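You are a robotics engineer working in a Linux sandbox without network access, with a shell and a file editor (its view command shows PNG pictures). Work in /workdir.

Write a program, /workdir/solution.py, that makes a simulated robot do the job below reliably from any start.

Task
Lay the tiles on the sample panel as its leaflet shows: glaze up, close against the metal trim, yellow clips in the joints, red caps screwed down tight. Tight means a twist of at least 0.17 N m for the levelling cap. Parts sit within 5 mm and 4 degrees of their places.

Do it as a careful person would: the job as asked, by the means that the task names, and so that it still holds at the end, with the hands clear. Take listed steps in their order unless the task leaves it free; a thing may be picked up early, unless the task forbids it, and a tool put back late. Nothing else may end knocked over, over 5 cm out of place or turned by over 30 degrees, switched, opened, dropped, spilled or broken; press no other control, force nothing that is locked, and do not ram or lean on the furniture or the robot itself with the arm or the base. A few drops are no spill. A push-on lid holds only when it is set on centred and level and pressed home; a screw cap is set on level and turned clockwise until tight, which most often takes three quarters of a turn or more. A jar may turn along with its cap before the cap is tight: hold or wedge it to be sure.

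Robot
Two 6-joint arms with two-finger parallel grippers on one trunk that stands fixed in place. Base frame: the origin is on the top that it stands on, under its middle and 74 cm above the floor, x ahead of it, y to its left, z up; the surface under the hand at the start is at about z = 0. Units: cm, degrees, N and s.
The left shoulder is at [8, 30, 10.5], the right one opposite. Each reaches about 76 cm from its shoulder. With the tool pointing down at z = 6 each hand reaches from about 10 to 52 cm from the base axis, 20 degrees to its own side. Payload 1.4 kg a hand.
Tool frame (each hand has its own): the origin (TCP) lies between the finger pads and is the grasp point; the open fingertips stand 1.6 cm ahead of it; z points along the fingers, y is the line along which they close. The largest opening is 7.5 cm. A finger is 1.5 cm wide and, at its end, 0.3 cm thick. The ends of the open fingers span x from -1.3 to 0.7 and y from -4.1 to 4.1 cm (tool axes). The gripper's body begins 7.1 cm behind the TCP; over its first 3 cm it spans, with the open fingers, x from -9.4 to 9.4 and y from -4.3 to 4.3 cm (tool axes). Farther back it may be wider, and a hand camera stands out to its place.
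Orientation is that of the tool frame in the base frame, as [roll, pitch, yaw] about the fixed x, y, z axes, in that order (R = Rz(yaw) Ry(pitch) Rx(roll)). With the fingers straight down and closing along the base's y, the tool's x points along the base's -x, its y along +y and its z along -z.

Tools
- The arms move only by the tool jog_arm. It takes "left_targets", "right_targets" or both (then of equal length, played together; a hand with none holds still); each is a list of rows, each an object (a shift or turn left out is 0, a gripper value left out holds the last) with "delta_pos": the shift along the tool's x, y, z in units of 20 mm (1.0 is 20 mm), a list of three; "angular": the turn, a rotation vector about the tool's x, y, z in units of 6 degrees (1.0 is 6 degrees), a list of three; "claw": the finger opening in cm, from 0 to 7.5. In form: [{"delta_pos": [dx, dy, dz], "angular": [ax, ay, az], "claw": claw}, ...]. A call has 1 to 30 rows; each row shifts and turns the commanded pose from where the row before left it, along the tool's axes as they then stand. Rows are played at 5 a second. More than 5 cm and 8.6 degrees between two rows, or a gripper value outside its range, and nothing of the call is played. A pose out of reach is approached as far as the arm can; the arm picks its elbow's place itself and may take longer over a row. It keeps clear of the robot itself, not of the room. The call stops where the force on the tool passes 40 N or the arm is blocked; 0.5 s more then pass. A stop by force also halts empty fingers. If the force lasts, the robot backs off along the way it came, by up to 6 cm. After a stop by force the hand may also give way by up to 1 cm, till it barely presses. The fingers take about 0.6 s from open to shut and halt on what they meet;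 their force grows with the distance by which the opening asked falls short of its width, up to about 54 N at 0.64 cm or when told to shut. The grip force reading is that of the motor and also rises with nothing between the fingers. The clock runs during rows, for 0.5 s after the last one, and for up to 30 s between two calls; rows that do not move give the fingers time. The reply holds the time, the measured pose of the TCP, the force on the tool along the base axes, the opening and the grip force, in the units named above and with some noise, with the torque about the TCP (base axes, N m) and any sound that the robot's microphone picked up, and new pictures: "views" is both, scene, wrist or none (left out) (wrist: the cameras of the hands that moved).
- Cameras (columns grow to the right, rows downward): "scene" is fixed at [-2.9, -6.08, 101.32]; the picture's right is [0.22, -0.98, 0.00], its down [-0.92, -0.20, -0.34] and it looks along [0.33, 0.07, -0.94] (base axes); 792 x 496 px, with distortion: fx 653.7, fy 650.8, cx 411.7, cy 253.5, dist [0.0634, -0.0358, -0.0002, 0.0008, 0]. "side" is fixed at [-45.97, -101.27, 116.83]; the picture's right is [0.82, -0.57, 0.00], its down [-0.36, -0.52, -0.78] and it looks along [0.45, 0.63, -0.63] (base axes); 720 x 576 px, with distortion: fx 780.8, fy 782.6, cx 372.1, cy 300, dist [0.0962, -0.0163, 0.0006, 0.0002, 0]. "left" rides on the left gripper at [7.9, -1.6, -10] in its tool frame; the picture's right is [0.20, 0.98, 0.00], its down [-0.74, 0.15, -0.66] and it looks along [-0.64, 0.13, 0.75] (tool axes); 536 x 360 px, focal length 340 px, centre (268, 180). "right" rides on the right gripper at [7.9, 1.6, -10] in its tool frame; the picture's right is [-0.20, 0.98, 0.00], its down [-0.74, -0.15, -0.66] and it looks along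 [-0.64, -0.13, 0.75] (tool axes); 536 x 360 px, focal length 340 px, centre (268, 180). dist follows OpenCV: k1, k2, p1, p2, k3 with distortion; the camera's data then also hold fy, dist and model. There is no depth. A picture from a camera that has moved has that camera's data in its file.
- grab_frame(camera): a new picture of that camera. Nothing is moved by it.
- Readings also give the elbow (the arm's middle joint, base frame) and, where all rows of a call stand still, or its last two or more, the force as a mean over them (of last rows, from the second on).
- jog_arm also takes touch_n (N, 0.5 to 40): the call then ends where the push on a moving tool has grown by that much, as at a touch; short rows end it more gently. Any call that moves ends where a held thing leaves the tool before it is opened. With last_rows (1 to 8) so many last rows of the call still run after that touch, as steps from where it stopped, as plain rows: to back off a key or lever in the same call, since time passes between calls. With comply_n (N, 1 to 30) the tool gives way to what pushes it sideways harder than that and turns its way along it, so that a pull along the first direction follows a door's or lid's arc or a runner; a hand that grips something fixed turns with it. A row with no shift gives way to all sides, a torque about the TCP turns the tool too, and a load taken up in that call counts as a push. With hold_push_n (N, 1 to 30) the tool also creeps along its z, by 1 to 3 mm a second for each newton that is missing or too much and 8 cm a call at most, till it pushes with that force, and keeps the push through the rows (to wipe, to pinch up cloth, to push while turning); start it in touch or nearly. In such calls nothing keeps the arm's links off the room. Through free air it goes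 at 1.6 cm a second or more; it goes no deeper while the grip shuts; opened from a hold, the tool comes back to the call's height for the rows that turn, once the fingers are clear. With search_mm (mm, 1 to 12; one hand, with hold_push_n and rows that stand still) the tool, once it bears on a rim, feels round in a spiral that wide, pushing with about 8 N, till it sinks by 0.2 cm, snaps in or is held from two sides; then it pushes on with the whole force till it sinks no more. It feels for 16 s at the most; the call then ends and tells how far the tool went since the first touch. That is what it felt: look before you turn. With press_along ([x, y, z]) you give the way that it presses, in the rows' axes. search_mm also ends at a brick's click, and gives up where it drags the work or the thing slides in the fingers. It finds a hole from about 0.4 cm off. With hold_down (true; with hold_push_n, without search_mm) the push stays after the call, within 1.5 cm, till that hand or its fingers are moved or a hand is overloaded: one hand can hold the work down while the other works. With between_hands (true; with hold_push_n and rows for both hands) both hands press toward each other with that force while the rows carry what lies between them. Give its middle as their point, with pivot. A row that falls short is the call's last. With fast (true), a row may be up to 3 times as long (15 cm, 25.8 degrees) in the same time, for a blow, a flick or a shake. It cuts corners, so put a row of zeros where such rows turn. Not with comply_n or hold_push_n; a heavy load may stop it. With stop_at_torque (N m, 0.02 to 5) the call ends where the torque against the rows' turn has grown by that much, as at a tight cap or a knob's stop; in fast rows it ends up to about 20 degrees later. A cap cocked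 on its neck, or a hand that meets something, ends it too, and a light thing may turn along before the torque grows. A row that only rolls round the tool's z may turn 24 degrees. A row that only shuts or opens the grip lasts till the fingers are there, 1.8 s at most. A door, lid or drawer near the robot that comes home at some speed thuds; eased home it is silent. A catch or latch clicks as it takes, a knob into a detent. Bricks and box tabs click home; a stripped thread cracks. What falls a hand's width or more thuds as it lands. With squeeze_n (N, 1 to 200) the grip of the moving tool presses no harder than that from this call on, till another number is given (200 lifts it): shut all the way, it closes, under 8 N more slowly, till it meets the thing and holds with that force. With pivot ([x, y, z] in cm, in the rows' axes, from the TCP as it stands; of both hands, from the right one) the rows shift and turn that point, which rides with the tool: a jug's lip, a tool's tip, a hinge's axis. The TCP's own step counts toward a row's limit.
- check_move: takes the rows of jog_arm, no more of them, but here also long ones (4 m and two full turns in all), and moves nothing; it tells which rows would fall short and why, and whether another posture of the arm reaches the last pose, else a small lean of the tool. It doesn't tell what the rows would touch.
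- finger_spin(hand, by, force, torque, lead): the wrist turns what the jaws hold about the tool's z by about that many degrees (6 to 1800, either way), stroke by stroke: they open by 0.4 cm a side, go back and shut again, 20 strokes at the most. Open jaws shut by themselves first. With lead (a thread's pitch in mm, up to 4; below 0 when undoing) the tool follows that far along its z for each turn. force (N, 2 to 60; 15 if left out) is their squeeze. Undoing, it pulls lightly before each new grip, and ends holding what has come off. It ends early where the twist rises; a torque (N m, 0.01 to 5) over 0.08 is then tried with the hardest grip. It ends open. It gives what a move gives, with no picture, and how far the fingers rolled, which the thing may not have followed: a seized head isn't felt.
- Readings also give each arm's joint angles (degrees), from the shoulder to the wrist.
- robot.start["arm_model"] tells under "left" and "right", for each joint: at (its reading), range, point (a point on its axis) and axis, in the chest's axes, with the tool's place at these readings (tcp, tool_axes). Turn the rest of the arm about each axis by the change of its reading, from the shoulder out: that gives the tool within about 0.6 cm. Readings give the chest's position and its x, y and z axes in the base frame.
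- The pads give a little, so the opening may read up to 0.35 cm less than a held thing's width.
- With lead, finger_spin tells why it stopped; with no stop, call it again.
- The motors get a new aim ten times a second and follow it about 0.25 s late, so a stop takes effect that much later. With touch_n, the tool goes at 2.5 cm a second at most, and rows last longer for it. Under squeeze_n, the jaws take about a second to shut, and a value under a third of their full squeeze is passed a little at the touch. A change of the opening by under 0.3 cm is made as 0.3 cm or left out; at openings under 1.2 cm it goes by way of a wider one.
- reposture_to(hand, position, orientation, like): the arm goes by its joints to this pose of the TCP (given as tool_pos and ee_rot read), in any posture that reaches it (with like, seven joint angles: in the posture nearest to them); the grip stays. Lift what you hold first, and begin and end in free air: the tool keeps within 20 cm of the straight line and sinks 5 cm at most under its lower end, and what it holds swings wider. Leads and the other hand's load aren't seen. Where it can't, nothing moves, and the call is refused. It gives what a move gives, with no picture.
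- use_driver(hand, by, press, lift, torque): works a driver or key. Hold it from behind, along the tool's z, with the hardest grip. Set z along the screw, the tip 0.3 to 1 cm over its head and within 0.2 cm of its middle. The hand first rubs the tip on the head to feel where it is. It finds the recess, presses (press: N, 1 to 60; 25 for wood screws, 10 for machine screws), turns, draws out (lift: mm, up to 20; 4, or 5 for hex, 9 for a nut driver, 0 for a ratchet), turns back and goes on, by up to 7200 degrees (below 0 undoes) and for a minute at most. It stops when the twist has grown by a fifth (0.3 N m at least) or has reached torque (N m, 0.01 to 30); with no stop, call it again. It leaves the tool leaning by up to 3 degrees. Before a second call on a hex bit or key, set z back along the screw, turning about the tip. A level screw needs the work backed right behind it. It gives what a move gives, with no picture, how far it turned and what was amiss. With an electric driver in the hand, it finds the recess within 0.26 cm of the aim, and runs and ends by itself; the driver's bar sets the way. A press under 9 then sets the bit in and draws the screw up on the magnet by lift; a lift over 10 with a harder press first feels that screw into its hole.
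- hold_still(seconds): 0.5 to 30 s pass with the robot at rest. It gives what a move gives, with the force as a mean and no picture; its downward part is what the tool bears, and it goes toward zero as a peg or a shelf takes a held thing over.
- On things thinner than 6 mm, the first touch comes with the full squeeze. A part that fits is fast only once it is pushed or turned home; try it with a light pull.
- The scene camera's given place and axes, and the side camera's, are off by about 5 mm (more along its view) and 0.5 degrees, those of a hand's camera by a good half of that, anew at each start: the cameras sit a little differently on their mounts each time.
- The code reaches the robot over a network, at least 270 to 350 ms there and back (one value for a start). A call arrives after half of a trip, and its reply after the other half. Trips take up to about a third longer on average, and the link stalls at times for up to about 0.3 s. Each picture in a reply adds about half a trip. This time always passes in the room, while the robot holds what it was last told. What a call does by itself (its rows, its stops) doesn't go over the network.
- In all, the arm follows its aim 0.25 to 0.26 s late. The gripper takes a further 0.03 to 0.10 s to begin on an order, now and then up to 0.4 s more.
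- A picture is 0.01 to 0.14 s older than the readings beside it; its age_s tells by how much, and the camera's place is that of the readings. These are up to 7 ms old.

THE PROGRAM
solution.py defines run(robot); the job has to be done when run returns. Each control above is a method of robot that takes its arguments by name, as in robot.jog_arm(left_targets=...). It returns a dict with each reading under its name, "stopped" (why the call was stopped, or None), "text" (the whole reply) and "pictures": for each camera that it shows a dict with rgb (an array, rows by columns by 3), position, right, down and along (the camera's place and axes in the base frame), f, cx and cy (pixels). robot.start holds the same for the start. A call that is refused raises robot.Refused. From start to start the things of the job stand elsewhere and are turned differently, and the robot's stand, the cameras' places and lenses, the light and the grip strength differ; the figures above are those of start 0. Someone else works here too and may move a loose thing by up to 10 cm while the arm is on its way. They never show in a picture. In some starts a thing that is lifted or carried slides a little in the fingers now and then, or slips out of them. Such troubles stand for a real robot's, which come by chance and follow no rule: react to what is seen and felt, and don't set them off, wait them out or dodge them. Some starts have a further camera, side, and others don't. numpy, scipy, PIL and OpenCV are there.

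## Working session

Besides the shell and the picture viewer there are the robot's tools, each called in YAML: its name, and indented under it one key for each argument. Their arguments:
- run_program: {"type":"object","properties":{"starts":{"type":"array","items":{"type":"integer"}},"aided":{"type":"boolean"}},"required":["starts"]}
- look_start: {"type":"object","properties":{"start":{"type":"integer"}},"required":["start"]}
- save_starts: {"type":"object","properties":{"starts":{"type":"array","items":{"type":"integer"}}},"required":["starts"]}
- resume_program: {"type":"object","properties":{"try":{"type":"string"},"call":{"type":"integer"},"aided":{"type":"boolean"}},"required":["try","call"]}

Start 0 reads:
time: 0.0
left_tool_pos: [39.82, 29.74, 11.78]
left_ee_rot: [-179.9, -1.2, -179.9]
left_ft_force: [0.0, -0.3, 0.0]
left_torque: [-0.02, -0.01, -0.01]
left_grip_width: 7.5
left_grasp_force: 0.0
left_joint angles: [0.4, 25.9, 0.0, 74.5, 80.8, 89.9, 0.4]
left_elbow: [19.51, 29.91, 34.19]
right_tool_pos: [39.52, -29.68, 12.17]
right_ee_rot: [179.8, -2.5, -180.0]
right_ft_force: [0.5, 0.5, -0.2]
right_torque: [0.0, 0.0, 0.0]
right_grip_width: 7.5
right_grasp_force: 0.0
right_joint angles: [0.4, 26.6, 0.0, 72.9, 83.0, 89.8, 0.4]
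right_elbow: [19.79, -29.89, 34.11]
chest position: [-0.01, -0.01, 10.51]
chest axes: [[1.0, 0.0, 0.0], [0.0, 1.0, 0.0], [0.0, 0.0, 1.0]]
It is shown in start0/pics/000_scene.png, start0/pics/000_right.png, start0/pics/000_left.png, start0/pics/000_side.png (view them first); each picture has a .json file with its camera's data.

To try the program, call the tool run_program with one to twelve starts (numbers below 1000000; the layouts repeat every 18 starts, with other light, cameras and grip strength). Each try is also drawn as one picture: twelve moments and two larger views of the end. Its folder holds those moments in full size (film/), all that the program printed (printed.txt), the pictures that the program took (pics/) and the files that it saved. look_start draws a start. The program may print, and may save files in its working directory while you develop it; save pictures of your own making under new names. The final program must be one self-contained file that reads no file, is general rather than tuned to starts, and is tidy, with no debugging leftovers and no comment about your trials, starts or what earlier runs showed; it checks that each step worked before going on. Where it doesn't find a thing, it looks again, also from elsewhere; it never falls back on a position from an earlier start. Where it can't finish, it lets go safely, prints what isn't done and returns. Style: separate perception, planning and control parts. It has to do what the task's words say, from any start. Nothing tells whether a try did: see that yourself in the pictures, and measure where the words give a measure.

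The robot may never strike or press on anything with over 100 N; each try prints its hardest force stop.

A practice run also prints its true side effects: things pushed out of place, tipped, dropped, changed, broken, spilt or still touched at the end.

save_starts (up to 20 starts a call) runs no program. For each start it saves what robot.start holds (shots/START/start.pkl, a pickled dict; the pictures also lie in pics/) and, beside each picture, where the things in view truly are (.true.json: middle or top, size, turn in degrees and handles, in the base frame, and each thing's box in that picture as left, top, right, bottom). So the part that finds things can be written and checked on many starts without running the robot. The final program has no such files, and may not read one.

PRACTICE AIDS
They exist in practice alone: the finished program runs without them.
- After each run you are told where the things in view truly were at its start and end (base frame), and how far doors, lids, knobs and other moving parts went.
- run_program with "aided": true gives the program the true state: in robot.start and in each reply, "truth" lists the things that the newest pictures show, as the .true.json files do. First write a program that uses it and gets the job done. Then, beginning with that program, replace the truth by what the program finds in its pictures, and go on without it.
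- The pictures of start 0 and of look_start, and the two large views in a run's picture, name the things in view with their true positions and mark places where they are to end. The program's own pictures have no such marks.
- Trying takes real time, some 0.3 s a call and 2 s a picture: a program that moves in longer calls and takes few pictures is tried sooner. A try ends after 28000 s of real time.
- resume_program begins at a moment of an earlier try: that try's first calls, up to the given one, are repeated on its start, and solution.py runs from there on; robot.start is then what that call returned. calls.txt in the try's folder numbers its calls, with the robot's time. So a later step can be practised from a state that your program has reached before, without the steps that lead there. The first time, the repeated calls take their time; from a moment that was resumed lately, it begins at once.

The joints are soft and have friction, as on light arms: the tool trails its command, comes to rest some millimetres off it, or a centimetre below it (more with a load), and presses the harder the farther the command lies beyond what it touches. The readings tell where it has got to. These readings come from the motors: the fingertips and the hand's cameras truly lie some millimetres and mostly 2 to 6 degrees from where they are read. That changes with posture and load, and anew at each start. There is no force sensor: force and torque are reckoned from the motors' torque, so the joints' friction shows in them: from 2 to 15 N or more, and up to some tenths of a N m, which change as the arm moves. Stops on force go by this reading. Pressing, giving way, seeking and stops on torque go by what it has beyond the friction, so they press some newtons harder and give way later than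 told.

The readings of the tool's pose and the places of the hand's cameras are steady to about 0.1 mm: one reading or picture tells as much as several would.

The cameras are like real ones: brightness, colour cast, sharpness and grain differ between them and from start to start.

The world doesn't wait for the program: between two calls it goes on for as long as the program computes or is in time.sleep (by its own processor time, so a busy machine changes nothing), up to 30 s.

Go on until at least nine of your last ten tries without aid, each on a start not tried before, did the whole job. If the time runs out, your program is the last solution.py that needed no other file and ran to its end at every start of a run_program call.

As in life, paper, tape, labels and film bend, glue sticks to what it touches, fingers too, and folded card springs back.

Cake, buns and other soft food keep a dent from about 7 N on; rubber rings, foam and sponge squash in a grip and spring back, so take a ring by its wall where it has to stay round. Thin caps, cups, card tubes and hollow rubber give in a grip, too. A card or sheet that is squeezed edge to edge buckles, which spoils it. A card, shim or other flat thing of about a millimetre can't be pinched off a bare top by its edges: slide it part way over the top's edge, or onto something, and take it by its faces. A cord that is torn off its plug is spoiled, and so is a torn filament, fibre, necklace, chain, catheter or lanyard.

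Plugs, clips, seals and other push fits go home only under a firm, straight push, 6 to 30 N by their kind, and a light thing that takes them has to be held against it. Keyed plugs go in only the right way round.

```bash
cd /workdir; ls -laR . | head -60; cat start0/pics/*.json; nproc; free -g; python3 -c "import cv2, numpy, scipy; print(cv2.__version__, numpy.__version__, scipy.__version__)"
```

```text
.:
total 16
drwxr-xr-x  4 agent agent 4096 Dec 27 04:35 .
drwxr-xr-x 22 root  root  4096 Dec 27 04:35 ..
drwxr-xr-x  2 agent agent 4096 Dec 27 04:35 pics
drwxr-xr-x  3 agent agent 4096 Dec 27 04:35 start0

./pics:
total 8
drwxr-xr-x 2 agent agent 4096 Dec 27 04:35 .
drwxr-xr-x 4 agent agent 4096 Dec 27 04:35 ..

./start0:
total 12
drwxr-xr-x 3 agent agent 4096 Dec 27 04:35 .
drwxr-xr-x 4 agent agent 4096 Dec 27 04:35 ..
drwxr-xr-x 2 agent agent 4096 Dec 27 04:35 pics

./start0/pics:
total 1728
drwxr-xr-x 2 agent agent   4096 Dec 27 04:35 .
drwxr-xr-x 3 agent agent   4096 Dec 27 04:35 ..
-rw-r--r-- 1 agent agent    194 Jan  1  1970 000_left.json
-rw-r--r-- 1 agent agent 224187 Jan  1  1970 000_left.png
-rw-r--r-- 1 agent agent    196 Jan  1  1970 000_right.json
-rw-r--r-- 1 agent agent 259408 Jan  1  1970 000_right.png
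-rw-r--r-- 1 agent agent    270 Jan  1  1970 000_scene.json
-rw-r--r-- 1 agent agent 627147 Jan  1  1970 000_scene.png
-rw-r--r-- 1 agent agent    277 Jan  1  1970 000_side.json
-rw-r--r-- 1 agent agent 625186 Jan  1  1970 000_side.png
{"position": [32.25, 28.04, 22.01], "right": [-0.2035, 0.979, 0.0028], "down": [0.7525, 0.1545, 0.6403], "along": [0.6264, 0.1324, -0.7681], "f": 339.8, "cx": 268.0, "cy": 180.0, "age_s": 0.041}{"position": [32.11, -28.01, 22.59], "right": [0.2038, 0.979, -0.0046], "down": [0.7663, -0.1565, 0.6232], "along": [0.6094, -0.1306, -0.782], "f": 339.8, "cx": 268.0, "cy": 180.0, "age_s": 0.039}{"position": [-2.9, -6.08, 101.32], "right": [0.2178, -0.976, 0.0], "down": [-0.9174, -0.2047, -0.3412], "along": [0.333, 0.0743, -0.94], "f": 653.7, "cx": 411.7, "cy": 253.5, "fy": 650.8, "dist": [0.0634, -0.0358, -0.0002, 0.0008, 0], "model": "radial", "age_s": 0.037}{"position": [-45.97, -101.27, 116.83], "right": [0.8186, -0.5743, 0.0], "down": [-0.3626, -0.5169, -0.7755], "along": [0.4454, 0.6348, -0.6314], "f": 780.8, "cx": 372.1, "cy": 300.0, "fy": 782.6, "dist": [0.0962, -0.0163, 0.0006, 0.0002, 0], "model": "radial", "age_s": 0.088}2
               total        used        free      shared  buff/cache   available
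Mem:               3           0           3           0           0           3
Swap:              0           0           0
4.12.0 2.3.5 1.16.1
```

View /workdir/start0/pics/000_scene.png

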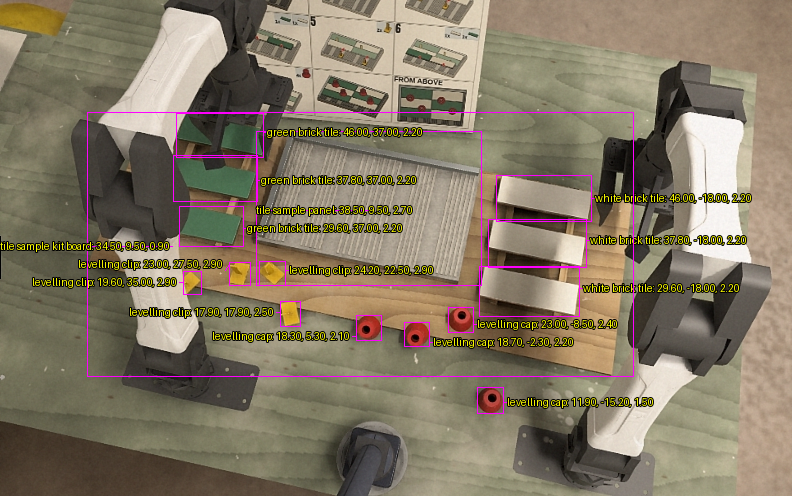

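View /workdir/start0/pics/000_right.png

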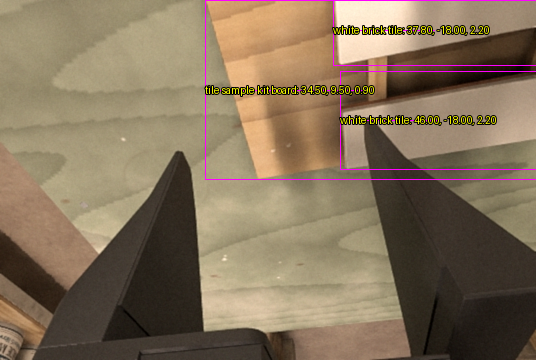

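View /workdir/start0/pics/000_left.png

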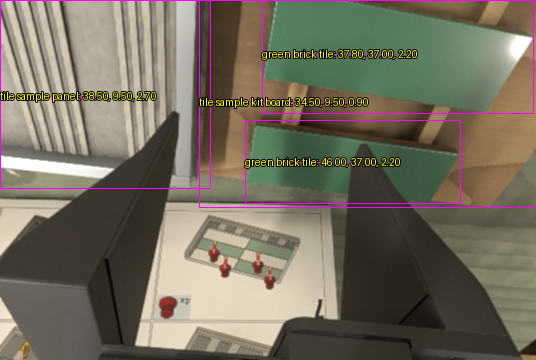

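View /workdir/start0/pics/000_side.png

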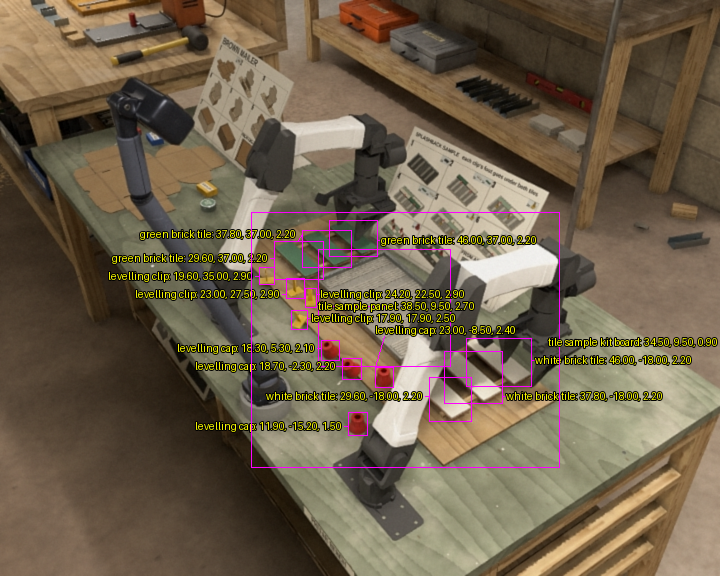

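save_starts:
  starts: [0,1,2,3,4,5,6,7,8,9,10,11,12,13,14,15,16,17]

```text
shots/0: start.pkl, pics/000_scene.true.json, pics/000_right.true.json, pics/000_left.true.json, pics/000_side.true.json
shots/1: start.pkl, pics/000_scene.true.json, pics/000_right.true.json, pics/000_left.true.json, pics/000_side.true.json
shots/2: start.pkl, pics/000_scene.true.json, pics/000_right.true.json, pics/000_left.true.json, pics/000_side.true.json
shots/3: start.pkl, pics/000_scene.true.json, pics/000_right.true.json, pics/000_left.true.json, pics/000_side.true.json
shots/4: start.pkl, pics/000_scene.true.json, pics/000_right.true.json, pics/000_left.true.json, pics/000_side.true.json
shots/5: start.pkl, pics/000_scene.true.json, pics/000_right.true.json, pics/000_left.true.json, pics/000_side.true.json
shots/6: start.pkl, pics/000_scene.true.json, pics/000_right.true.json, pics/000_left.true.json, pics/000_side.true.json
shots/7: start.pkl, pics/000_scene.true.json, pics/000_right.true.json, pics/000_left.true.json, pics/000_side.true.json
shots/8: start.pkl, pics/000_scene.true.json, pics/000_right.true.json, pics/000_left.true.json, pics/000_side.true.json
shots/9: start.pkl, pics/000_scene.true.json, pics/000_right.true.json, pics/000_left.true.json, pics/000_side.true.json
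shots/10: start.pkl, pics/000_scene.true.json, pics/000_right.true.json, pics/000_left.true.json, pics/000_side.true.json
shots/11: start.pkl, pics/000_scene.true.json, pics/000_right.true.json, pics/000_left.true.json, pics/000_side.true.json
shots/12: start.pkl, pics/000_scene.true.json, pics/000_right.true.json, pics/000_left.true.json, pics/000_side.true.json
shots/13: start.pkl, pics/000_scene.true.json, pics/000_right.true.json, pics/000_left.true.json, pics/000_side.true.json
shots/14: start.pkl, pics/000_scene.true.json, pics/000_right.true.json, pics/000_left.true.json, pics/000_side.true.json
shots/15: start.pkl, pics/000_scene.true.json, pics/000_right.true.json, pics/000_left.true.json, pics/000_side.true.json
shots/16: start.pkl, pics/000_scene.true.json, pics/000_right.true.json, pics/000_left.true.json, pics/000_side.true.json
shots/17: start.pkl, pics/000_scene.true.json, pics/000_right.true.json, pics/000_left.true.json, pics/000_side.true.json
```

look_start:
  start: 1

```text
time: 0.0
left_tool_pos: [39.78, 29.66, 10.03]
left_ee_rot: [-179.8, -1.3, 180.0]
left_ft_force: [-0.1, 0.6, -0.5]
left_torque: [-0.01, 0.03, 0.0]
left_grip_width: 7.5
left_grasp_force: 0.0
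left_joint angles: [0.4, 25.8, 0.0, 78.7, 76.8, 89.8, 0.4]
left_elbow: [19.51, 29.91, 34.31]
right_tool_pos: [39.49, -29.69, 12.14]
right_ee_rot: [179.8, -2.6, 179.9]
right_ft_force: [0.4, 0.4, -0.1]
right_torque: [-0.03, 0.01, -0.03]
right_grip_width: 7.5
right_grasp_force: 0.0
right_joint angles: [0.4, 26.6, 0.0, 72.9, 83.1, 89.8, 0.5]
right_elbow: [19.78, -29.91, 34.09]
chest position: [-0.0, -0.01, 10.5]
chest axes: [[1.0, 0.0, 0.0], [0.0, 1.0, 0.0], [0.0, 0.0, 1.0]]
pictures: runs/002_start1/pics/000_scene.png, runs/002_start1/pics/000_right.png, runs/002_start1/pics/000_left.png, runs/002_start1/pics/000_side.png
```

```bash
cd /workdir; ls shots/0 shots/0/pics; cat shots/0/pics/000_scene.true.json; echo; python3 -c "
import pickle
d=pickle.load(open('shots/0/start.pkl','rb'))
for k,v in d.items():
    if k=='pictures':
        for c,p in v.items(): print(c,{a:(b if a!='rgb' else b.shape) for a,b in p.items()})
    else: print(k,v)
"
```

```text
shots/0:
pics
start.pkl

shots/0/pics:
000_left.json
000_left.png
000_left.true.json
000_right.json
000_right.png
000_right.true.json
000_scene.json
000_scene.png
000_scene.true.json
000_side.json
000_side.png
000_side.true.json
{"time_s": 0.0, "things": [{"name": "tile sample panel", "centre": [38.5, 9.5, 2.7], "size": [33.0, 20.0, 3.5], "yaw": -90.0, "tilt": 0, "foot_top_z": [0.9, 4.4], "box": [256, 131, 481, 285]}, {"name": "green brick tile", "centre": [46.0, 37.0, 2.2], "size": [15.0, 5.0, 0.9], "yaw": -90.0, "tilt": 0, "foot_top_z": [1.7, 2.6], "box": [176, 113, 263, 157]}, {"name": "white brick tile", "centre": [46.0, -18.0, 2.2], "size": [15.0, 5.0, 0.9], "yaw": -90.0, "tilt": 0, "foot_top_z": [1.7, 2.6], "box": [496, 175, 591, 221]}, {"name": "white brick tile", "centre": [37.8, -18.0, 2.2], "size": [15.0, 5.0, 0.9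], "yaw": -90.0, "tilt": 0, "foot_top_z": [1.7, 2.6], "box": [488, 219, 586, 267]}, {"name": "green brick tile", "centre": [37.8, 37.0, 2.2], "size": [15.0, 5.0, 0.9], "yaw": -90.0, "tilt": 0, "foot_top_z": [1.7, 2.6], "box": [173, 155, 257, 201]}, {"name": "green brick tile", "centre": [29.6, 37.0, 2.2], "size": [15.0, 5.0, 0.9], "yaw": -90.0, "tilt": 0, "foot_top_z": [1.7, 2.6], "box": [179, 206, 243, 246]}, {"name": "white brick tile", "centre": [29.6, -18.0, 2.2], "size": [15.0, 5.0, 0.9], "yaw": -90.0, "tilt": 0, "foot_top_z": [1.7, 2.6], "box": [479, 266, 579, 316]}, {"name": "levelling clip", "centre": [19.6, 35.0, 2.9], "size": [2.4, 3.6, 4.0], "yaw": 61.0, "tilt": 0, "foot_top_z": [0.9, 4.9], "box": [183, 271, 201, 294]}, {"name": "levelling clip", "centre": [23.0, 27.5, 2.9], "size": [2.4, 3.6, 4.0], "yaw": -90.0, "tilt": 0, "foot_top_z": [0.9, 4.9], "box": [229, 262, 250, 285]}, {"name": "levelling clip", "centre": [24.2, 22.5, 2.9], "size": [2.4, 3.6, 4.0], "yaw": -28.0, "tilt": 0, "foot_top_z": [0.9, 4.9], "box": [259, 261, 285, 285]}, {"name": "levelling clip", "centre": [17.9, 17.9, 2.5], "size": [2.4, 3.6, 4.0], "yaw": 113.0, "tilt": 16, "foot_top_z": [0.0, 5.0], "box": [280, 301, 300, 326]}, {"name": "levelling cap", "centre": [18.3, 5.3, 2.1], "size": [3.7, 3.7, 3.0], "yaw": -112.0, "tilt": 20, "foot_top_z": [-0.2, 4.3], "box": [356, 315, 381, 340]}, {"name": "levelling cap", "centre": [18.7, -2.3, 2.2], "size": [3.7, 3.7, 3.0], "yaw": -138.0, "tilt": 27, "foot_top_z": [-0.3, 4.7], "box": [404, 322, 429, 346]}, {"name": "levelling cap", "centre": [23.0, -8.5, 2.4], "size": [3.7, 3.7, 3.0], "yaw": -90.0, "tilt": 0, "foot_top_z": [0.9, 3.9], "box": [448, 307, 473, 332]}, {"name": "levelling cap", "centre": [11.9, -15.2, 1.5], "size": [3.7, 3.7, 3.0], "yaw":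 164.0, "tilt": 0, "foot_top_z": [0.0, 3.0], "box": [477, 387, 503, 413]}, {"name": "tile sample kit board", "centre": [34.5, 9.5, 0.9], "size": [84.0, 30.0, 1.7], "yaw": -90.0, "tilt": 0, "foot_top_z": [0.0, 1.7], "box": [87, 112, 633, 376]}]}
stopped None
text time: 0.0
left_tool_pos: [39.82, 29.74, 11.78]
left_ee_rot: [-179.9, -1.2, -179.9]
left_ft_force: [0.0, -0.3, 0.0]
left_torque: [-0.02, -0.01, -0.01]
left_grip_width: 7.5
left_grasp_force: 0.0
left_joint angles: [0.4, 25.9, 0.0, 74.5, 80.8, 89.9, 0.4]
left_elbow: [19.51, 29.91, 34.19]
right_tool_pos: [39.52, -29.68, 12.17]
right_ee_rot: [179.8, -2.5, -180.0]
right_ft_force: [0.5, 0.5, -0.2]
right_torque: [0.0, 0.0, 0.0]
right_grip_width: 7.5
right_grasp_force: 0.0
right_joint angles: [0.4, 26.6, 0.0, 72.9, 83.0, 89.8, 0.4]
right_elbow: [19.79, -29.89, 34.11]
chest position: [-0.01, -0.01, 10.51]
chest axes: [[1.0, 0.0, 0.0], [0.0, 1.0, 0.0], [0.0, 0.0, 1.0]]
time 0.0
left_tool_pos [39.82, 29.74, 11.78]
left_ee_rot [-179.9, -1.2, -179.9]
left_ft_force [0.0, -0.3, 0.0]
left_torque [-0.02, -0.01, -0.01]
left_grip_width 7.5
left_grasp_force 0.0
left_joint angles [0.4, 25.9, 0.0, 74.5, 80.8, 89.9, 0.4]
left_elbow [19.51, 29.91, 34.19]
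right_tool_pos [39.52, -29.68, 12.17]
right_ee_rot [179.8, -2.5, -180.0]
right_ft_force [0.5, 0.5, -0.2]
right_torque [0.0, 0.0, 0.0]
right_grip_width 7.5
right_grasp_force 0.0
right_joint angles [0.4, 26.6, 0.0, 72.9, 83.0, 89.8, 0.4]
right_elbow [19.79, -29.89, 34.11]
chest position [-0.01, -0.01, 10.51]
chest axes [[1.0, 0.0, 0.0], [0.0, 1.0, 0.0], [0.0, 0.0, 1.0]]
scene {'position': array([ -2.9 ,  -6.08, 101.32]), 'right': array([ 0.2178, -0.976 ,  0.    ]), 'down': array([-0.9174, -0.2047, -0.3412]), 'along': array([ 0.333 ,  0.0743, -0.94  ]), 'f': 653.7, 'cx': 411.7, 'cy': 253.5, 'fy': 650.8, 'dist': array([ 0.0634, -0.0358, -0.0002,  0.0008,  0.    ]), 'model': 'radial', 'age_s': 0.037, 'rgb': (496, 792, 3)}
right {'position': array([ 32.11, -28.01,  22.59]), 'right': array([ 0.2038,  0.979 , -0.0046]), 'down': array([ 0.7663, -0.1565,  0.6232]), 'along': array([ 0.6094, -0.1306, -0.782 ]), 'f': 339.8, 'cx': 268.0, 'cy': 180.0, 'age_s': 0.039, 'rgb': (360, 536, 3)}
left {'position': array([32.25, 28.04, 22.01]), 'right': array([-0.2035,  0.979 ,  0.0028]), 'down': array([0.7525, 0.1545, 0.6403]), 'along': array([ 0.6264,  0.1324, -0.7681]), 'f': 339.8, 'cx': 268.0, 'cy': 180.0, 'age_s': 0.041, 'rgb': (360, 536, 3)}
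side {'position': array([ -45.97, -101.27,  116.83]), 'right': array([ 0.8186, -0.5743,  0.    ]), 'down': array([-0.3626, -0.5169, -0.7755]), 'along': array([ 0.4454,  0.6348, -0.6314]), 'f': 780.8, 'cx': 372.1, 'cy': 300.0, 'fy': 782.6, 'dist': array([ 0.0962, -0.0163,  0.0006,  0.0002,  0.    ]), 'model': 'radial', 'age_s': 0.088, 'rgb': (576, 720, 3)}
arm_model {'left': {'at': [0.35, 25.93, 0.0, 74.52, 80.75, 89.87, 0.42], 'range': [[-148.0, 173.0], [-88.0, 118.0], [0.0, 0.0], [2.0, 175.0], [-88.0, 88.0], [2.0, 178.0], [-118.0, 118.0]], 'point': [[6.0, 30.0, -4.09], [8.0, 29.99, 0.0], [8.0, 29.99, 0.0], [19.54, 29.91, 23.75], [44.72, 29.76, 25.2], [48.52, 29.74, 17.72], [44.49, 29.76, 14.28]], 'axis': [[0.0, 0.0, -1.0], [0.0061, 1.0, 0.0], [0.0, 0.0, 0.0], [0.0061, 1.0, 0.0], [0.0061, 1.0, 0.0], [0.9998, -0.0061, -0.021], [0.021, 0.0021, 0.9998]], 'slides': [False, False, False, False, False, False, False], 'tcp': [39.82, 29.72, 1.27], 'tool_axes': [[-0.9998, -0.0012, 0.021], [-0.0013, 1.0, -0.0021], [-0.021, -0.0021, -0.9998]]}, 'right': {'at': [0.37, 26.59, 0.0, 72.88, 82.99, 89.77, 0.4], 'range': [[-148.0, 173.0], [-88.0, 118.0], [0.0, 0.0], [2.0, 175.0], [-88.0, 88.0], [2.0, 178.0], [-118.0, 118.0]], 'point': [[6.0, -30.0, -4.09], [8.0, -29.98, 0.0], [8.0, -29.98, 0.0], [19.81, -29.91, 23.61], [44.97, -29.74, 25.5], [48.6, -29.72, 17.94], [44.5, -29.74, 14.58]], 'axis': [[0.0, 0.0, 1.0], [-0.0065, 1.0, 0.0], [0.0, 0.0, 0.0], [-0.0065, 1.0, 0.0], [-0.0065, 1.0, 0.0], [-0.9991, -0.0065, 0.0428], [-0.0428, 0.0037, -0.9991]], 'slides': [False, False, False, False, False, False, False], 'tcp': [39.54, -29.69, 1.68], 'tool_axes': [[-0.9991, 0.0005, 0.0428], [0.0007, 1.0, 0.0037], [-0.0428, 0.0037, -0.9991]]}}
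```

View /workdir/runs/002_start1/pics/000_scene.png

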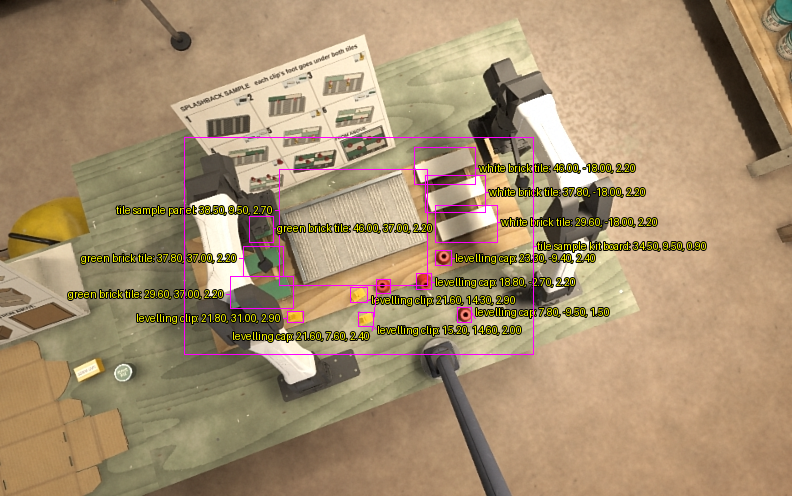

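```bash
cd /workdir; mkdir -p dev; cat > dev/tab.py <<'E'
import json,pickle,numpy as np,cv2
ims=[]
for s in range(18):
    d=pickle.load(open(f'shots/{s}/start.pkl','rb'))
    t=json.load(open(f'shots/{s}/pics/000_scene.true.json'))
    p=d['pictures']['scene']
    print('---',s,'cam',p['position'],p['f'],p['rgb'].shape, list(d['pictures']), d['left_tool_pos'],d['right_tool_pos'],d['chest position'])
    for th in t['things']:
        print('   ',th['name'][:22].ljust(22),th['centre'],th['yaw'],th['tilt'])
    ims.append(p['rgb'][...,::-1])
for k in range(3):
    m=np.vstack([np.hstack(ims[k*6+2*i:k*6+2*i+2]) for i in range(3)])
    cv2.imwrite(f'dev/mont{k}.png',m)
E
python3 dev/tab.py | awk '/^---/{n++} n<=4 || /^---|clip|cap|panel/'
```

```text
--- 0 cam [ -2.9   -6.08 101.32] 653.7 (496, 792, 3) ['scene', 'right', 'left', 'side'] [39.82, 29.74, 11.78] [39.52, -29.68, 12.17] [-0.01, -0.01, 10.51]
    tile sample panel      [38.5, 9.5, 2.7] -90.0 0
    green brick tile       [46.0, 37.0, 2.2] -90.0 0
    white brick tile       [46.0, -18.0, 2.2] -90.0 0
    white brick tile       [37.8, -18.0, 2.2] -90.0 0
    green brick tile       [37.8, 37.0, 2.2] -90.0 0
    green brick tile       [29.6, 37.0, 2.2] -90.0 0
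    white brick tile       [29.6, -18.0, 2.2] -90.0 0
    levelling clip         [19.6, 35.0, 2.9] 61.0 0
    levelling clip         [23.0, 27.5, 2.9] -90.0 0
    levelling clip         [24.2, 22.5, 2.9] -28.0 0
    levelling clip         [17.9, 17.9, 2.5] 113.0 16
    levelling cap          [18.3, 5.3, 2.1] -112.0 20
    levelling cap          [18.7, -2.3, 2.2] -138.0 27
    levelling cap          [23.0, -8.5, 2.4] -90.0 0
    levelling cap          [11.9, -15.2, 1.5] 164.0 0
    tile sample kit board  [34.5, 9.5, 0.9] -90.0 0
--- 1 cam [ 14.47   2.49 109.3 ] 425.7 (496, 792, 3) ['scene', 'right', 'left', 'side'] [39.78, 29.66, 10.03] [39.49, -29.69, 12.14] [-0.0, -0.01, 10.5]
    tile sample panel      [38.5, 9.5, 2.7] -90.0 0
    green brick tile       [46.0, 37.0, 2.2] -90.0 0
    white brick tile       [46.0, -18.0, 2.2] -90.0 0
    white brick tile       [37.8, -18.0, 2.2] -90.0 0
    green brick tile       [37.8, 37.0, 2.2] -90.0 0
    green brick tile       [29.6, 37.0, 2.2] -90.0 0
    white brick tile       [29.6, -18.0, 2.2] -90.0 0
    levelling clip         [22.6, 39.0, 2.9] 128.0 0
    levelling clip         [21.8, 31.0, 2.9] 168.0 0
    levelling clip         [15.2, 14.6, 2.0] 4.0 0
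    levelling clip         [21.6, 14.3, 2.9] -166.0 0
    levelling cap          [21.6, 7.6, 2.4] 87.0 0
    levelling cap          [18.8, -2.7, 2.2] -149.0 30
    levelling cap          [23.3, -9.4, 2.4] 8.0 0
    levelling cap          [7.8, -9.5, 1.5] -79.0 0
    tile sample kit board  [34.5, 9.5, 0.9] -90.0 0
--- 2 cam [ 16.08 -11.09 105.63] 541.8 (496, 792, 3) ['scene', 'right', 'left', 'side'] [39.73, 29.65, 10.95] [39.75, -29.73, 11.8] [-0.01, -0.0, 10.49]
    tile sample panel      [38.5, 9.5, 2.7] -90.0 0
    green brick tile       [46.0, 37.0, 2.2] -90.0 0
    white brick tile       [46.0, -18.0, 2.2] -90.0 0
    white brick tile       [37.8, -18.0, 2.2] -90.0 0
    green brick tile       [37.8, 37.0, 2.2] -90.0 0
    green brick tile       [29.6, 37.0, 2.2] -90.0 0
    white brick tile       [29.6, -18.0, 2.2] -90.0 0
    levelling clip         [17.4, 32.1, 2.4] -74.0 17
    levelling clip         [17.1, 26.1, 2.4] -42.0 18
    levelling clip         [23.0, 21.5, 2.9] -90.0 0
    levelling clip         [15.3, 15.8, 0.9] 166.0 100
    levelling cap          [18.7, 4.6, 2.2] -8.0 26
    levelling cap          [9.1, -0.6, 1.5] -15.0 0
    levelling cap          [20.0, -13.5, 2.4] -135.0 0
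    levelling cap          [23.1, -22.3, 2.4] 25.0 0
    tile sample kit board  [34.5, 9.5, 0.9] -90.0 0
--- 3 cam [  7.75 -12.61 107.01] 604.6 (496, 792, 3) ['scene', 'right', 'left', 'side'] [39.3, 29.69, 11.08] [39.77, -29.69, 11.8] [0.01, 0.0, 10.51]
    tile sample panel      [38.5, 9.5, 2.7] -90.0 0
    green brick tile       [46.0, 37.0, 2.2] -90.0 0
    white brick tile       [46.0, -18.0, 2.2] -90.0 0
    white brick tile       [37.8, -18.0, 2.2] -90.0 0
    green brick tile       [37.8, 37.0, 2.2] -90.0 0
    green brick tile       [29.6, 37.0, 2.2] -90.0 0
    white brick tile       [29.6, -18.0, 2.2] -90.0 0
    levelling clip         [17.3, 38.7, 2.0] 64.0 0
    levelling clip         [23.1, 33.3, 2.9] 113.0 0
    levelling clip         [12.4, 12.6, 2.0] -143.0 0
    levelling clip         [24.4, 19.6, 2.9] -164.0 0
    levelling cap          [21.4, 5.8, 2.4] 149.0 0
    levelling cap          [23.0, -1.5, 2.4] -90.0 0
    levelling cap          [20.7, -7.8, 2.4] 35.0 0
    levelling cap          [9.7, -6.2, 1.5] 56.0 0
    tile sample kit board  [34.5, 9.5, 0.9] -90.0 0
--- 4 cam [ 14.07 -14.49 106.65] 561.0 (496, 792, 3) ['scene', 'right', 'left', 'side'] [39.72, 29.64, 11.0] [39.79, -29.7, 11.82] [0.0, 0.01, 10.49]
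    tile sample panel      [38.5, 9.5, 2.7] -90.0 0
    levelling clip         [22.0, 37.3, 2.9] -85.0 0
    levelling clip         [18.1, 24.9, 2.6] -119.0 17
    levelling clip         [13.2, 16.4, 2.0] 173.0 0
    levelling clip         [23.0, 15.5, 2.9] -90.0 0
    levelling cap          [18.7, 3.9, 2.2] 112.0 27
    levelling cap          [8.3, 6.2, 1.5] 72.0 0
    levelling cap          [15.1, -4.9, 1.5] -100.0 0
    levelling cap          [7.6, -9.3, 1.5] -78.0 0
--- 5 cam [  5.39  -5.61 105.87] 625.3 (496, 792, 3) ['scene', 'right', 'left', 'side'] [39.64, 29.7, 10.96] [39.81, -29.67, 11.75] [0.01, -0.0, 10.49]
    tile sample panel      [38.5, 9.5, 2.7] -90.0 0
    levelling clip         [21.8, 37.2, 2.9] -19.0 0
    levelling clip         [17.3, 30.0, 2.4] 121.0 13
    levelling clip         [17.0, 22.1, 2.3] -35.0 23
    levelling clip         [19.9, 15.7, 2.9] -55.0 0
    levelling cap          [10.8, 8.6, 1.5] -11.0 0
    levelling cap          [11.9, -3.1, 1.5] -44.0 0
    levelling cap          [20.0, -14.1, 2.4] 39.0 0
    levelling cap          [23.0, -21.0, 2.4] -13.0 0
--- 6 cam [  6.38  -3.95 107.25] 595.8 (496, 792, 3) ['scene', 'right', 'left', 'side'] [39.84, 29.64, 11.52] [39.65, -29.7, 12.39] [0.01, -0.01, 10.49]
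    tile sample panel      [38.5, 4.5, 2.7] -90.0 0
    levelling clip         [17.6, 33.9, 2.5] -38.0 15
    levelling clip         [20.6, 28.9, 2.9] 79.0 0
    levelling clip         [20.4, 15.4, 2.9] -173.0 0
    levelling clip         [12.8, 9.9, 2.0] -179.0 0
    levelling cap          [23.0, 0.5, 2.4] -90.0 0
    levelling cap          [11.0, -0.9, 1.5] 111.0 0
    levelling cap          [18.0, -12.3, 2.0] -90.0 18
    levelling cap          [20.5, -23.1, 2.4] -122.0 0
--- 7 cam [  9.13   6.68 106.61] 482.2 (496, 792, 3) ['scene', 'right', 'left', 'side'] [39.7, 29.65, 10.93] [39.71, -29.65, 11.78] [0.01, -0.01, 10.5]
    tile sample panel      [38.5, 9.5, 2.7] -90.0 0
    levelling clip         [18.6, 32.4, 2.7] 128.0 23
    levelling clip         [23.0, 27.5, 2.9] -90.0 0
    levelling clip         [21.9, 20.7, 2.9] -123.0 0
    levelling clip         [24.5, 12.3, 2.9] -96.0 0
    levelling cap          [23.1, 2.3, 2.4] 73.0 0
    levelling cap          [12.4, -2.0, 1.5] -56.0 0
    levelling cap          [11.9, -11.5, 1.5] -15.0 0
    levelling cap          [23.4, -19.3, 2.4] 18.0 0
--- 8 cam [-13.03   6.3  103.83] 534.7 (496, 792, 3) ['scene', 'right', 'left', 'side'] [39.51, 29.68, 10.99] [39.75, -29.65, 11.77] [-0.02, -0.01, 10.5]
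    tile sample panel      [38.5, -0.5, 2.7] -90.0 0
    levelling clip         [13.6, 21.8, 2.0] 143.0 0
    levelling clip         [24.4, 13.9, 2.9] 31.0 0
    levelling clip         [14.4, 11.5, 2.0] -116.0 0
    levelling clip         [13.1, -1.5, 2.0] -34.0 0
    levelling cap          [20.3, -4.2, 2.4] -171.0 0
    levelling cap          [20.4, -12.7, 2.4] -40.0 0
    levelling cap          [20.1, -24.7, 2.4] 38.0 0
    levelling cap          [23.0, -35.8, 2.4] 150.0 0
--- 9 cam [ -5.41  -9.62 101.85] 585.3 (496, 792, 3) ['scene', 'right', 'left', 'side'] [39.59, 29.69, 10.99] [39.71, -29.68, 11.84] [0.01, -0.0, 10.52]
    tile sample panel      [38.5, 9.5, 2.7] -90.0 0
    levelling clip         [20.2, 35.3, 2.9] 102.0 0
    levelling clip         [17.2, 26.7, 2.3] -68.0 26
    levelling clip         [18.1, 20.4, 2.5] -94.0 20
    levelling clip         [16.0, 13.2, 0.9] 170.0 100
    levelling cap          [23.0, 5.5, 2.4] -90.0 0
    levelling cap          [19.6, -1.9, 2.4] 50.0 0
    levelling cap          [21.7, -9.2, 2.4] 126.0 0
    levelling cap          [20.2, -16.3, 2.4] 107.0 0
--- 10 cam [  4.35 -16.71 103.34] 553.2 (496, 792, 3) ['scene', 'right', 'left', 'side'] [39.79, 29.68, 10.97] [39.67, -29.69, 11.85] [-0.01, 0.01, 10.51]
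    tile sample panel      [38.5, 4.5, 2.7] -90.0 0
    levelling clip         [22.4, 32.9, 2.9] 25.0 0
    levelling clip         [23.0, 22.5, 2.9] -90.0 0
    levelling clip         [24.6, 12.2, 2.9] 4.0 0
    levelling clip         [18.0, 8.4, 2.5] 103.0 18
    levelling cap          [24.7, 2.8, 2.4] -137.0 0
    levelling cap          [10.8, 2.0, 1.5] 105.0 0
    levelling cap          [23.9, -9.9, 2.4] -153.0 0
    levelling cap          [13.5, -9.5, 1.5] -127.0 0
--- 11 cam [ -0.7   -8.28 102.64] 606.3 (496, 792, 3) ['scene', 'right', 'left', 'side'] [39.23, 29.62, 11.13] [39.76, -29.64, 11.77] [0.0, 0.01, 10.49]
    tile sample panel      [38.5, 9.5, 2.7] -90.0 0
    levelling clip         [23.2, 27.9, 2.9] -4.0 0
    levelling clip         [9.3, 13.7, 2.0] 147.0 0
    levelling clip         [23.0, 21.5, 2.9] -90.0 0
    levelling clip         [15.8, 14.3, 2.0] -57.0 0
    levelling cap          [11.8, 4.3, 1.5] -145.0 0
    levelling cap          [25.1, -2.3, 2.4] -177.0 0
    levelling cap          [9.8, -3.0, 1.5] -18.0 0
    levelling cap          [18.2, -19.4, 2.0] -93.0 20
--- 12 cam [  8.24 -11.9  103.68] 564.9 (496, 792, 3) ['scene', 'right', 'left', 'side'] [39.78, 29.69, 10.62] [39.78, -29.6, 11.72] [0.01, -0.0, 10.5]
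    tile sample panel      [38.5, 9.5, 2.7] -90.0 0
    levelling clip         [18.0, 32.0, 2.5] -68.0 17
    levelling clip         [18.3, 26.6, 2.6] -57.0 19
    levelling clip         [25.2, 24.6, 2.9] 89.0 0
    levelling clip         [24.2, 12.5, 2.9] -146.0 0
    levelling cap          [14.5, 10.1, 1.5] 85.0 0
    levelling cap          [23.0, -1.5, 2.4] -90.0 0
    levelling cap          [13.6, 0.4, 1.5] -73.0 0
    levelling cap          [19.8, -18.1, 2.4] -127.0 0
--- 13 cam [  5.18   3.58 108.62] 608.9 (496, 792, 3) ['scene', 'right', 'left', 'side'] [23.63, 60.92, 10.58] [39.84, -29.74, 11.65] [-0.01, 0.01, 10.51]
    tile sample panel      [38.5, 19.5, 2.7] -90.0 0
    levelling clip         [21.7, 47.8, 2.9] 6.0 0
    levelling clip         [23.0, 42.1, 2.9] 43.0 0
    levelling clip         [23.0, 36.0, 2.9] 176.0 0
    levelling clip         [25.3, 25.8, 2.9] -18.0 0
    levelling cap          [23.0, 17.6, 2.4] 151.0 0
    levelling cap          [20.0, 9.0, 2.4] 171.0 0
    levelling cap          [13.9, 4.9, 1.5] 118.0 0
    levelling cap          [8.0, -6.6, 1.5] 152.0 0
--- 14 cam [-12.38  27.04 140.09] 672.3 (496, 792, 3) ['scene', 'right', 'left', 'side'] [39.81, 29.64, 10.92] [39.77, -29.69, 11.83] [-0.0, 0.01, 10.51]
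    tile sample panel      [38.7, 12.0, 2.7] -90.0 0
    levelling clip         [18.6, 39.8, 2.6] -135.0 22
    levelling clip         [22.6, 27.1, 2.9] 127.0 0
    levelling clip         [13.3, 19.0, 2.0] -156.0 0
    levelling clip         [19.8, 16.1, 2.9] -149.0 0
    levelling cap          [24.2, 6.0, 2.4] 121.0 0
    levelling cap          [8.2, 6.0, 1.5] -31.0 0
    levelling cap          [23.3, -6.0, 2.4] -90.0 0
    levelling cap          [22.5, -20.8, 2.4] -55.0 0
--- 15 cam [ 31.6  -19.09 103.91] 611.0 (496, 792, 3) ['scene', 'right', 'left', 'side'] [39.77, 29.69, 11.44] [39.59, -29.66, 12.27] [0.0, 0.01, 10.5]
    tile sample panel      [38.5, 9.5, 2.7] -90.0 0
    levelling clip         [20.3, 37.6, 2.9] 51.0 0
    levelling clip         [22.1, 28.9, 2.9] 127.0 0
    levelling clip         [23.5, 23.3, 2.9] 51.0 0
    levelling clip         [15.2, 23.3, 2.0] 62.0 0
    levelling cap          [21.3, 4.5, 2.4] -96.0 0
    levelling cap          [11.0, 4.3, 1.5] -87.0 0
    levelling cap          [23.0, -8.5, 2.4] -90.0 0
    levelling cap          [9.5, -8.3, 1.5] -171.0 0
--- 16 cam [ 10.56 -17.2  106.48] 598.5 (496, 792, 3) ['scene', 'right', 'left', 'side'] [39.76, 29.66, 10.89] [39.83, -29.71, 11.72] [0.01, 0.0, 10.5]
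    tile sample panel      [38.5, 9.5, 2.7] -90.0 0
    levelling clip         [23.0, 33.5, 2.9] -90.0 0
    levelling clip         [17.7, 27.5, 2.5] -47.0 15
    levelling clip         [13.0, 15.5, 2.0] 174.0 0
    levelling clip         [21.0, 12.3, 2.9] -127.0 0
    levelling cap          [14.9, -0.1, 1.5] 176.0 0
    levelling cap          [24.4, -0.3, 2.4] 8.0 0
    levelling cap          [11.5, 5.9, 1.5] 0.0 0
    levelling cap          [11.7, -6.2, 1.5] 111.0 0
--- 17 cam [ 11.56   1.72 106.3 ] 606.1 (496, 792, 3) ['scene', 'right', 'left', 'side'] [39.79, 29.66, 10.33] [39.86, -29.69, 11.64] [-0.0, 0.0, 10.49]
    tile sample panel      [38.5, 9.5, 2.7] -90.0 0
    levelling clip         [23.0, 33.5, 2.9] -90.0 0
    levelling clip         [15.7, 15.0, 2.0] 161.0 0
    levelling clip         [25.3, 21.8, 2.9] 28.0 0
    levelling clip         [22.9, 12.0, 2.9] -179.0 0
    levelling cap          [15.7, 6.5, 1.5] 111.0 0
    levelling cap          [23.0, -1.5, 2.4] -90.0 0
    levelling cap          [23.0, -8.5, 2.4] -90.0 0
    levelling cap          [20.5, -17.0, 2.4] -162.0 0
```

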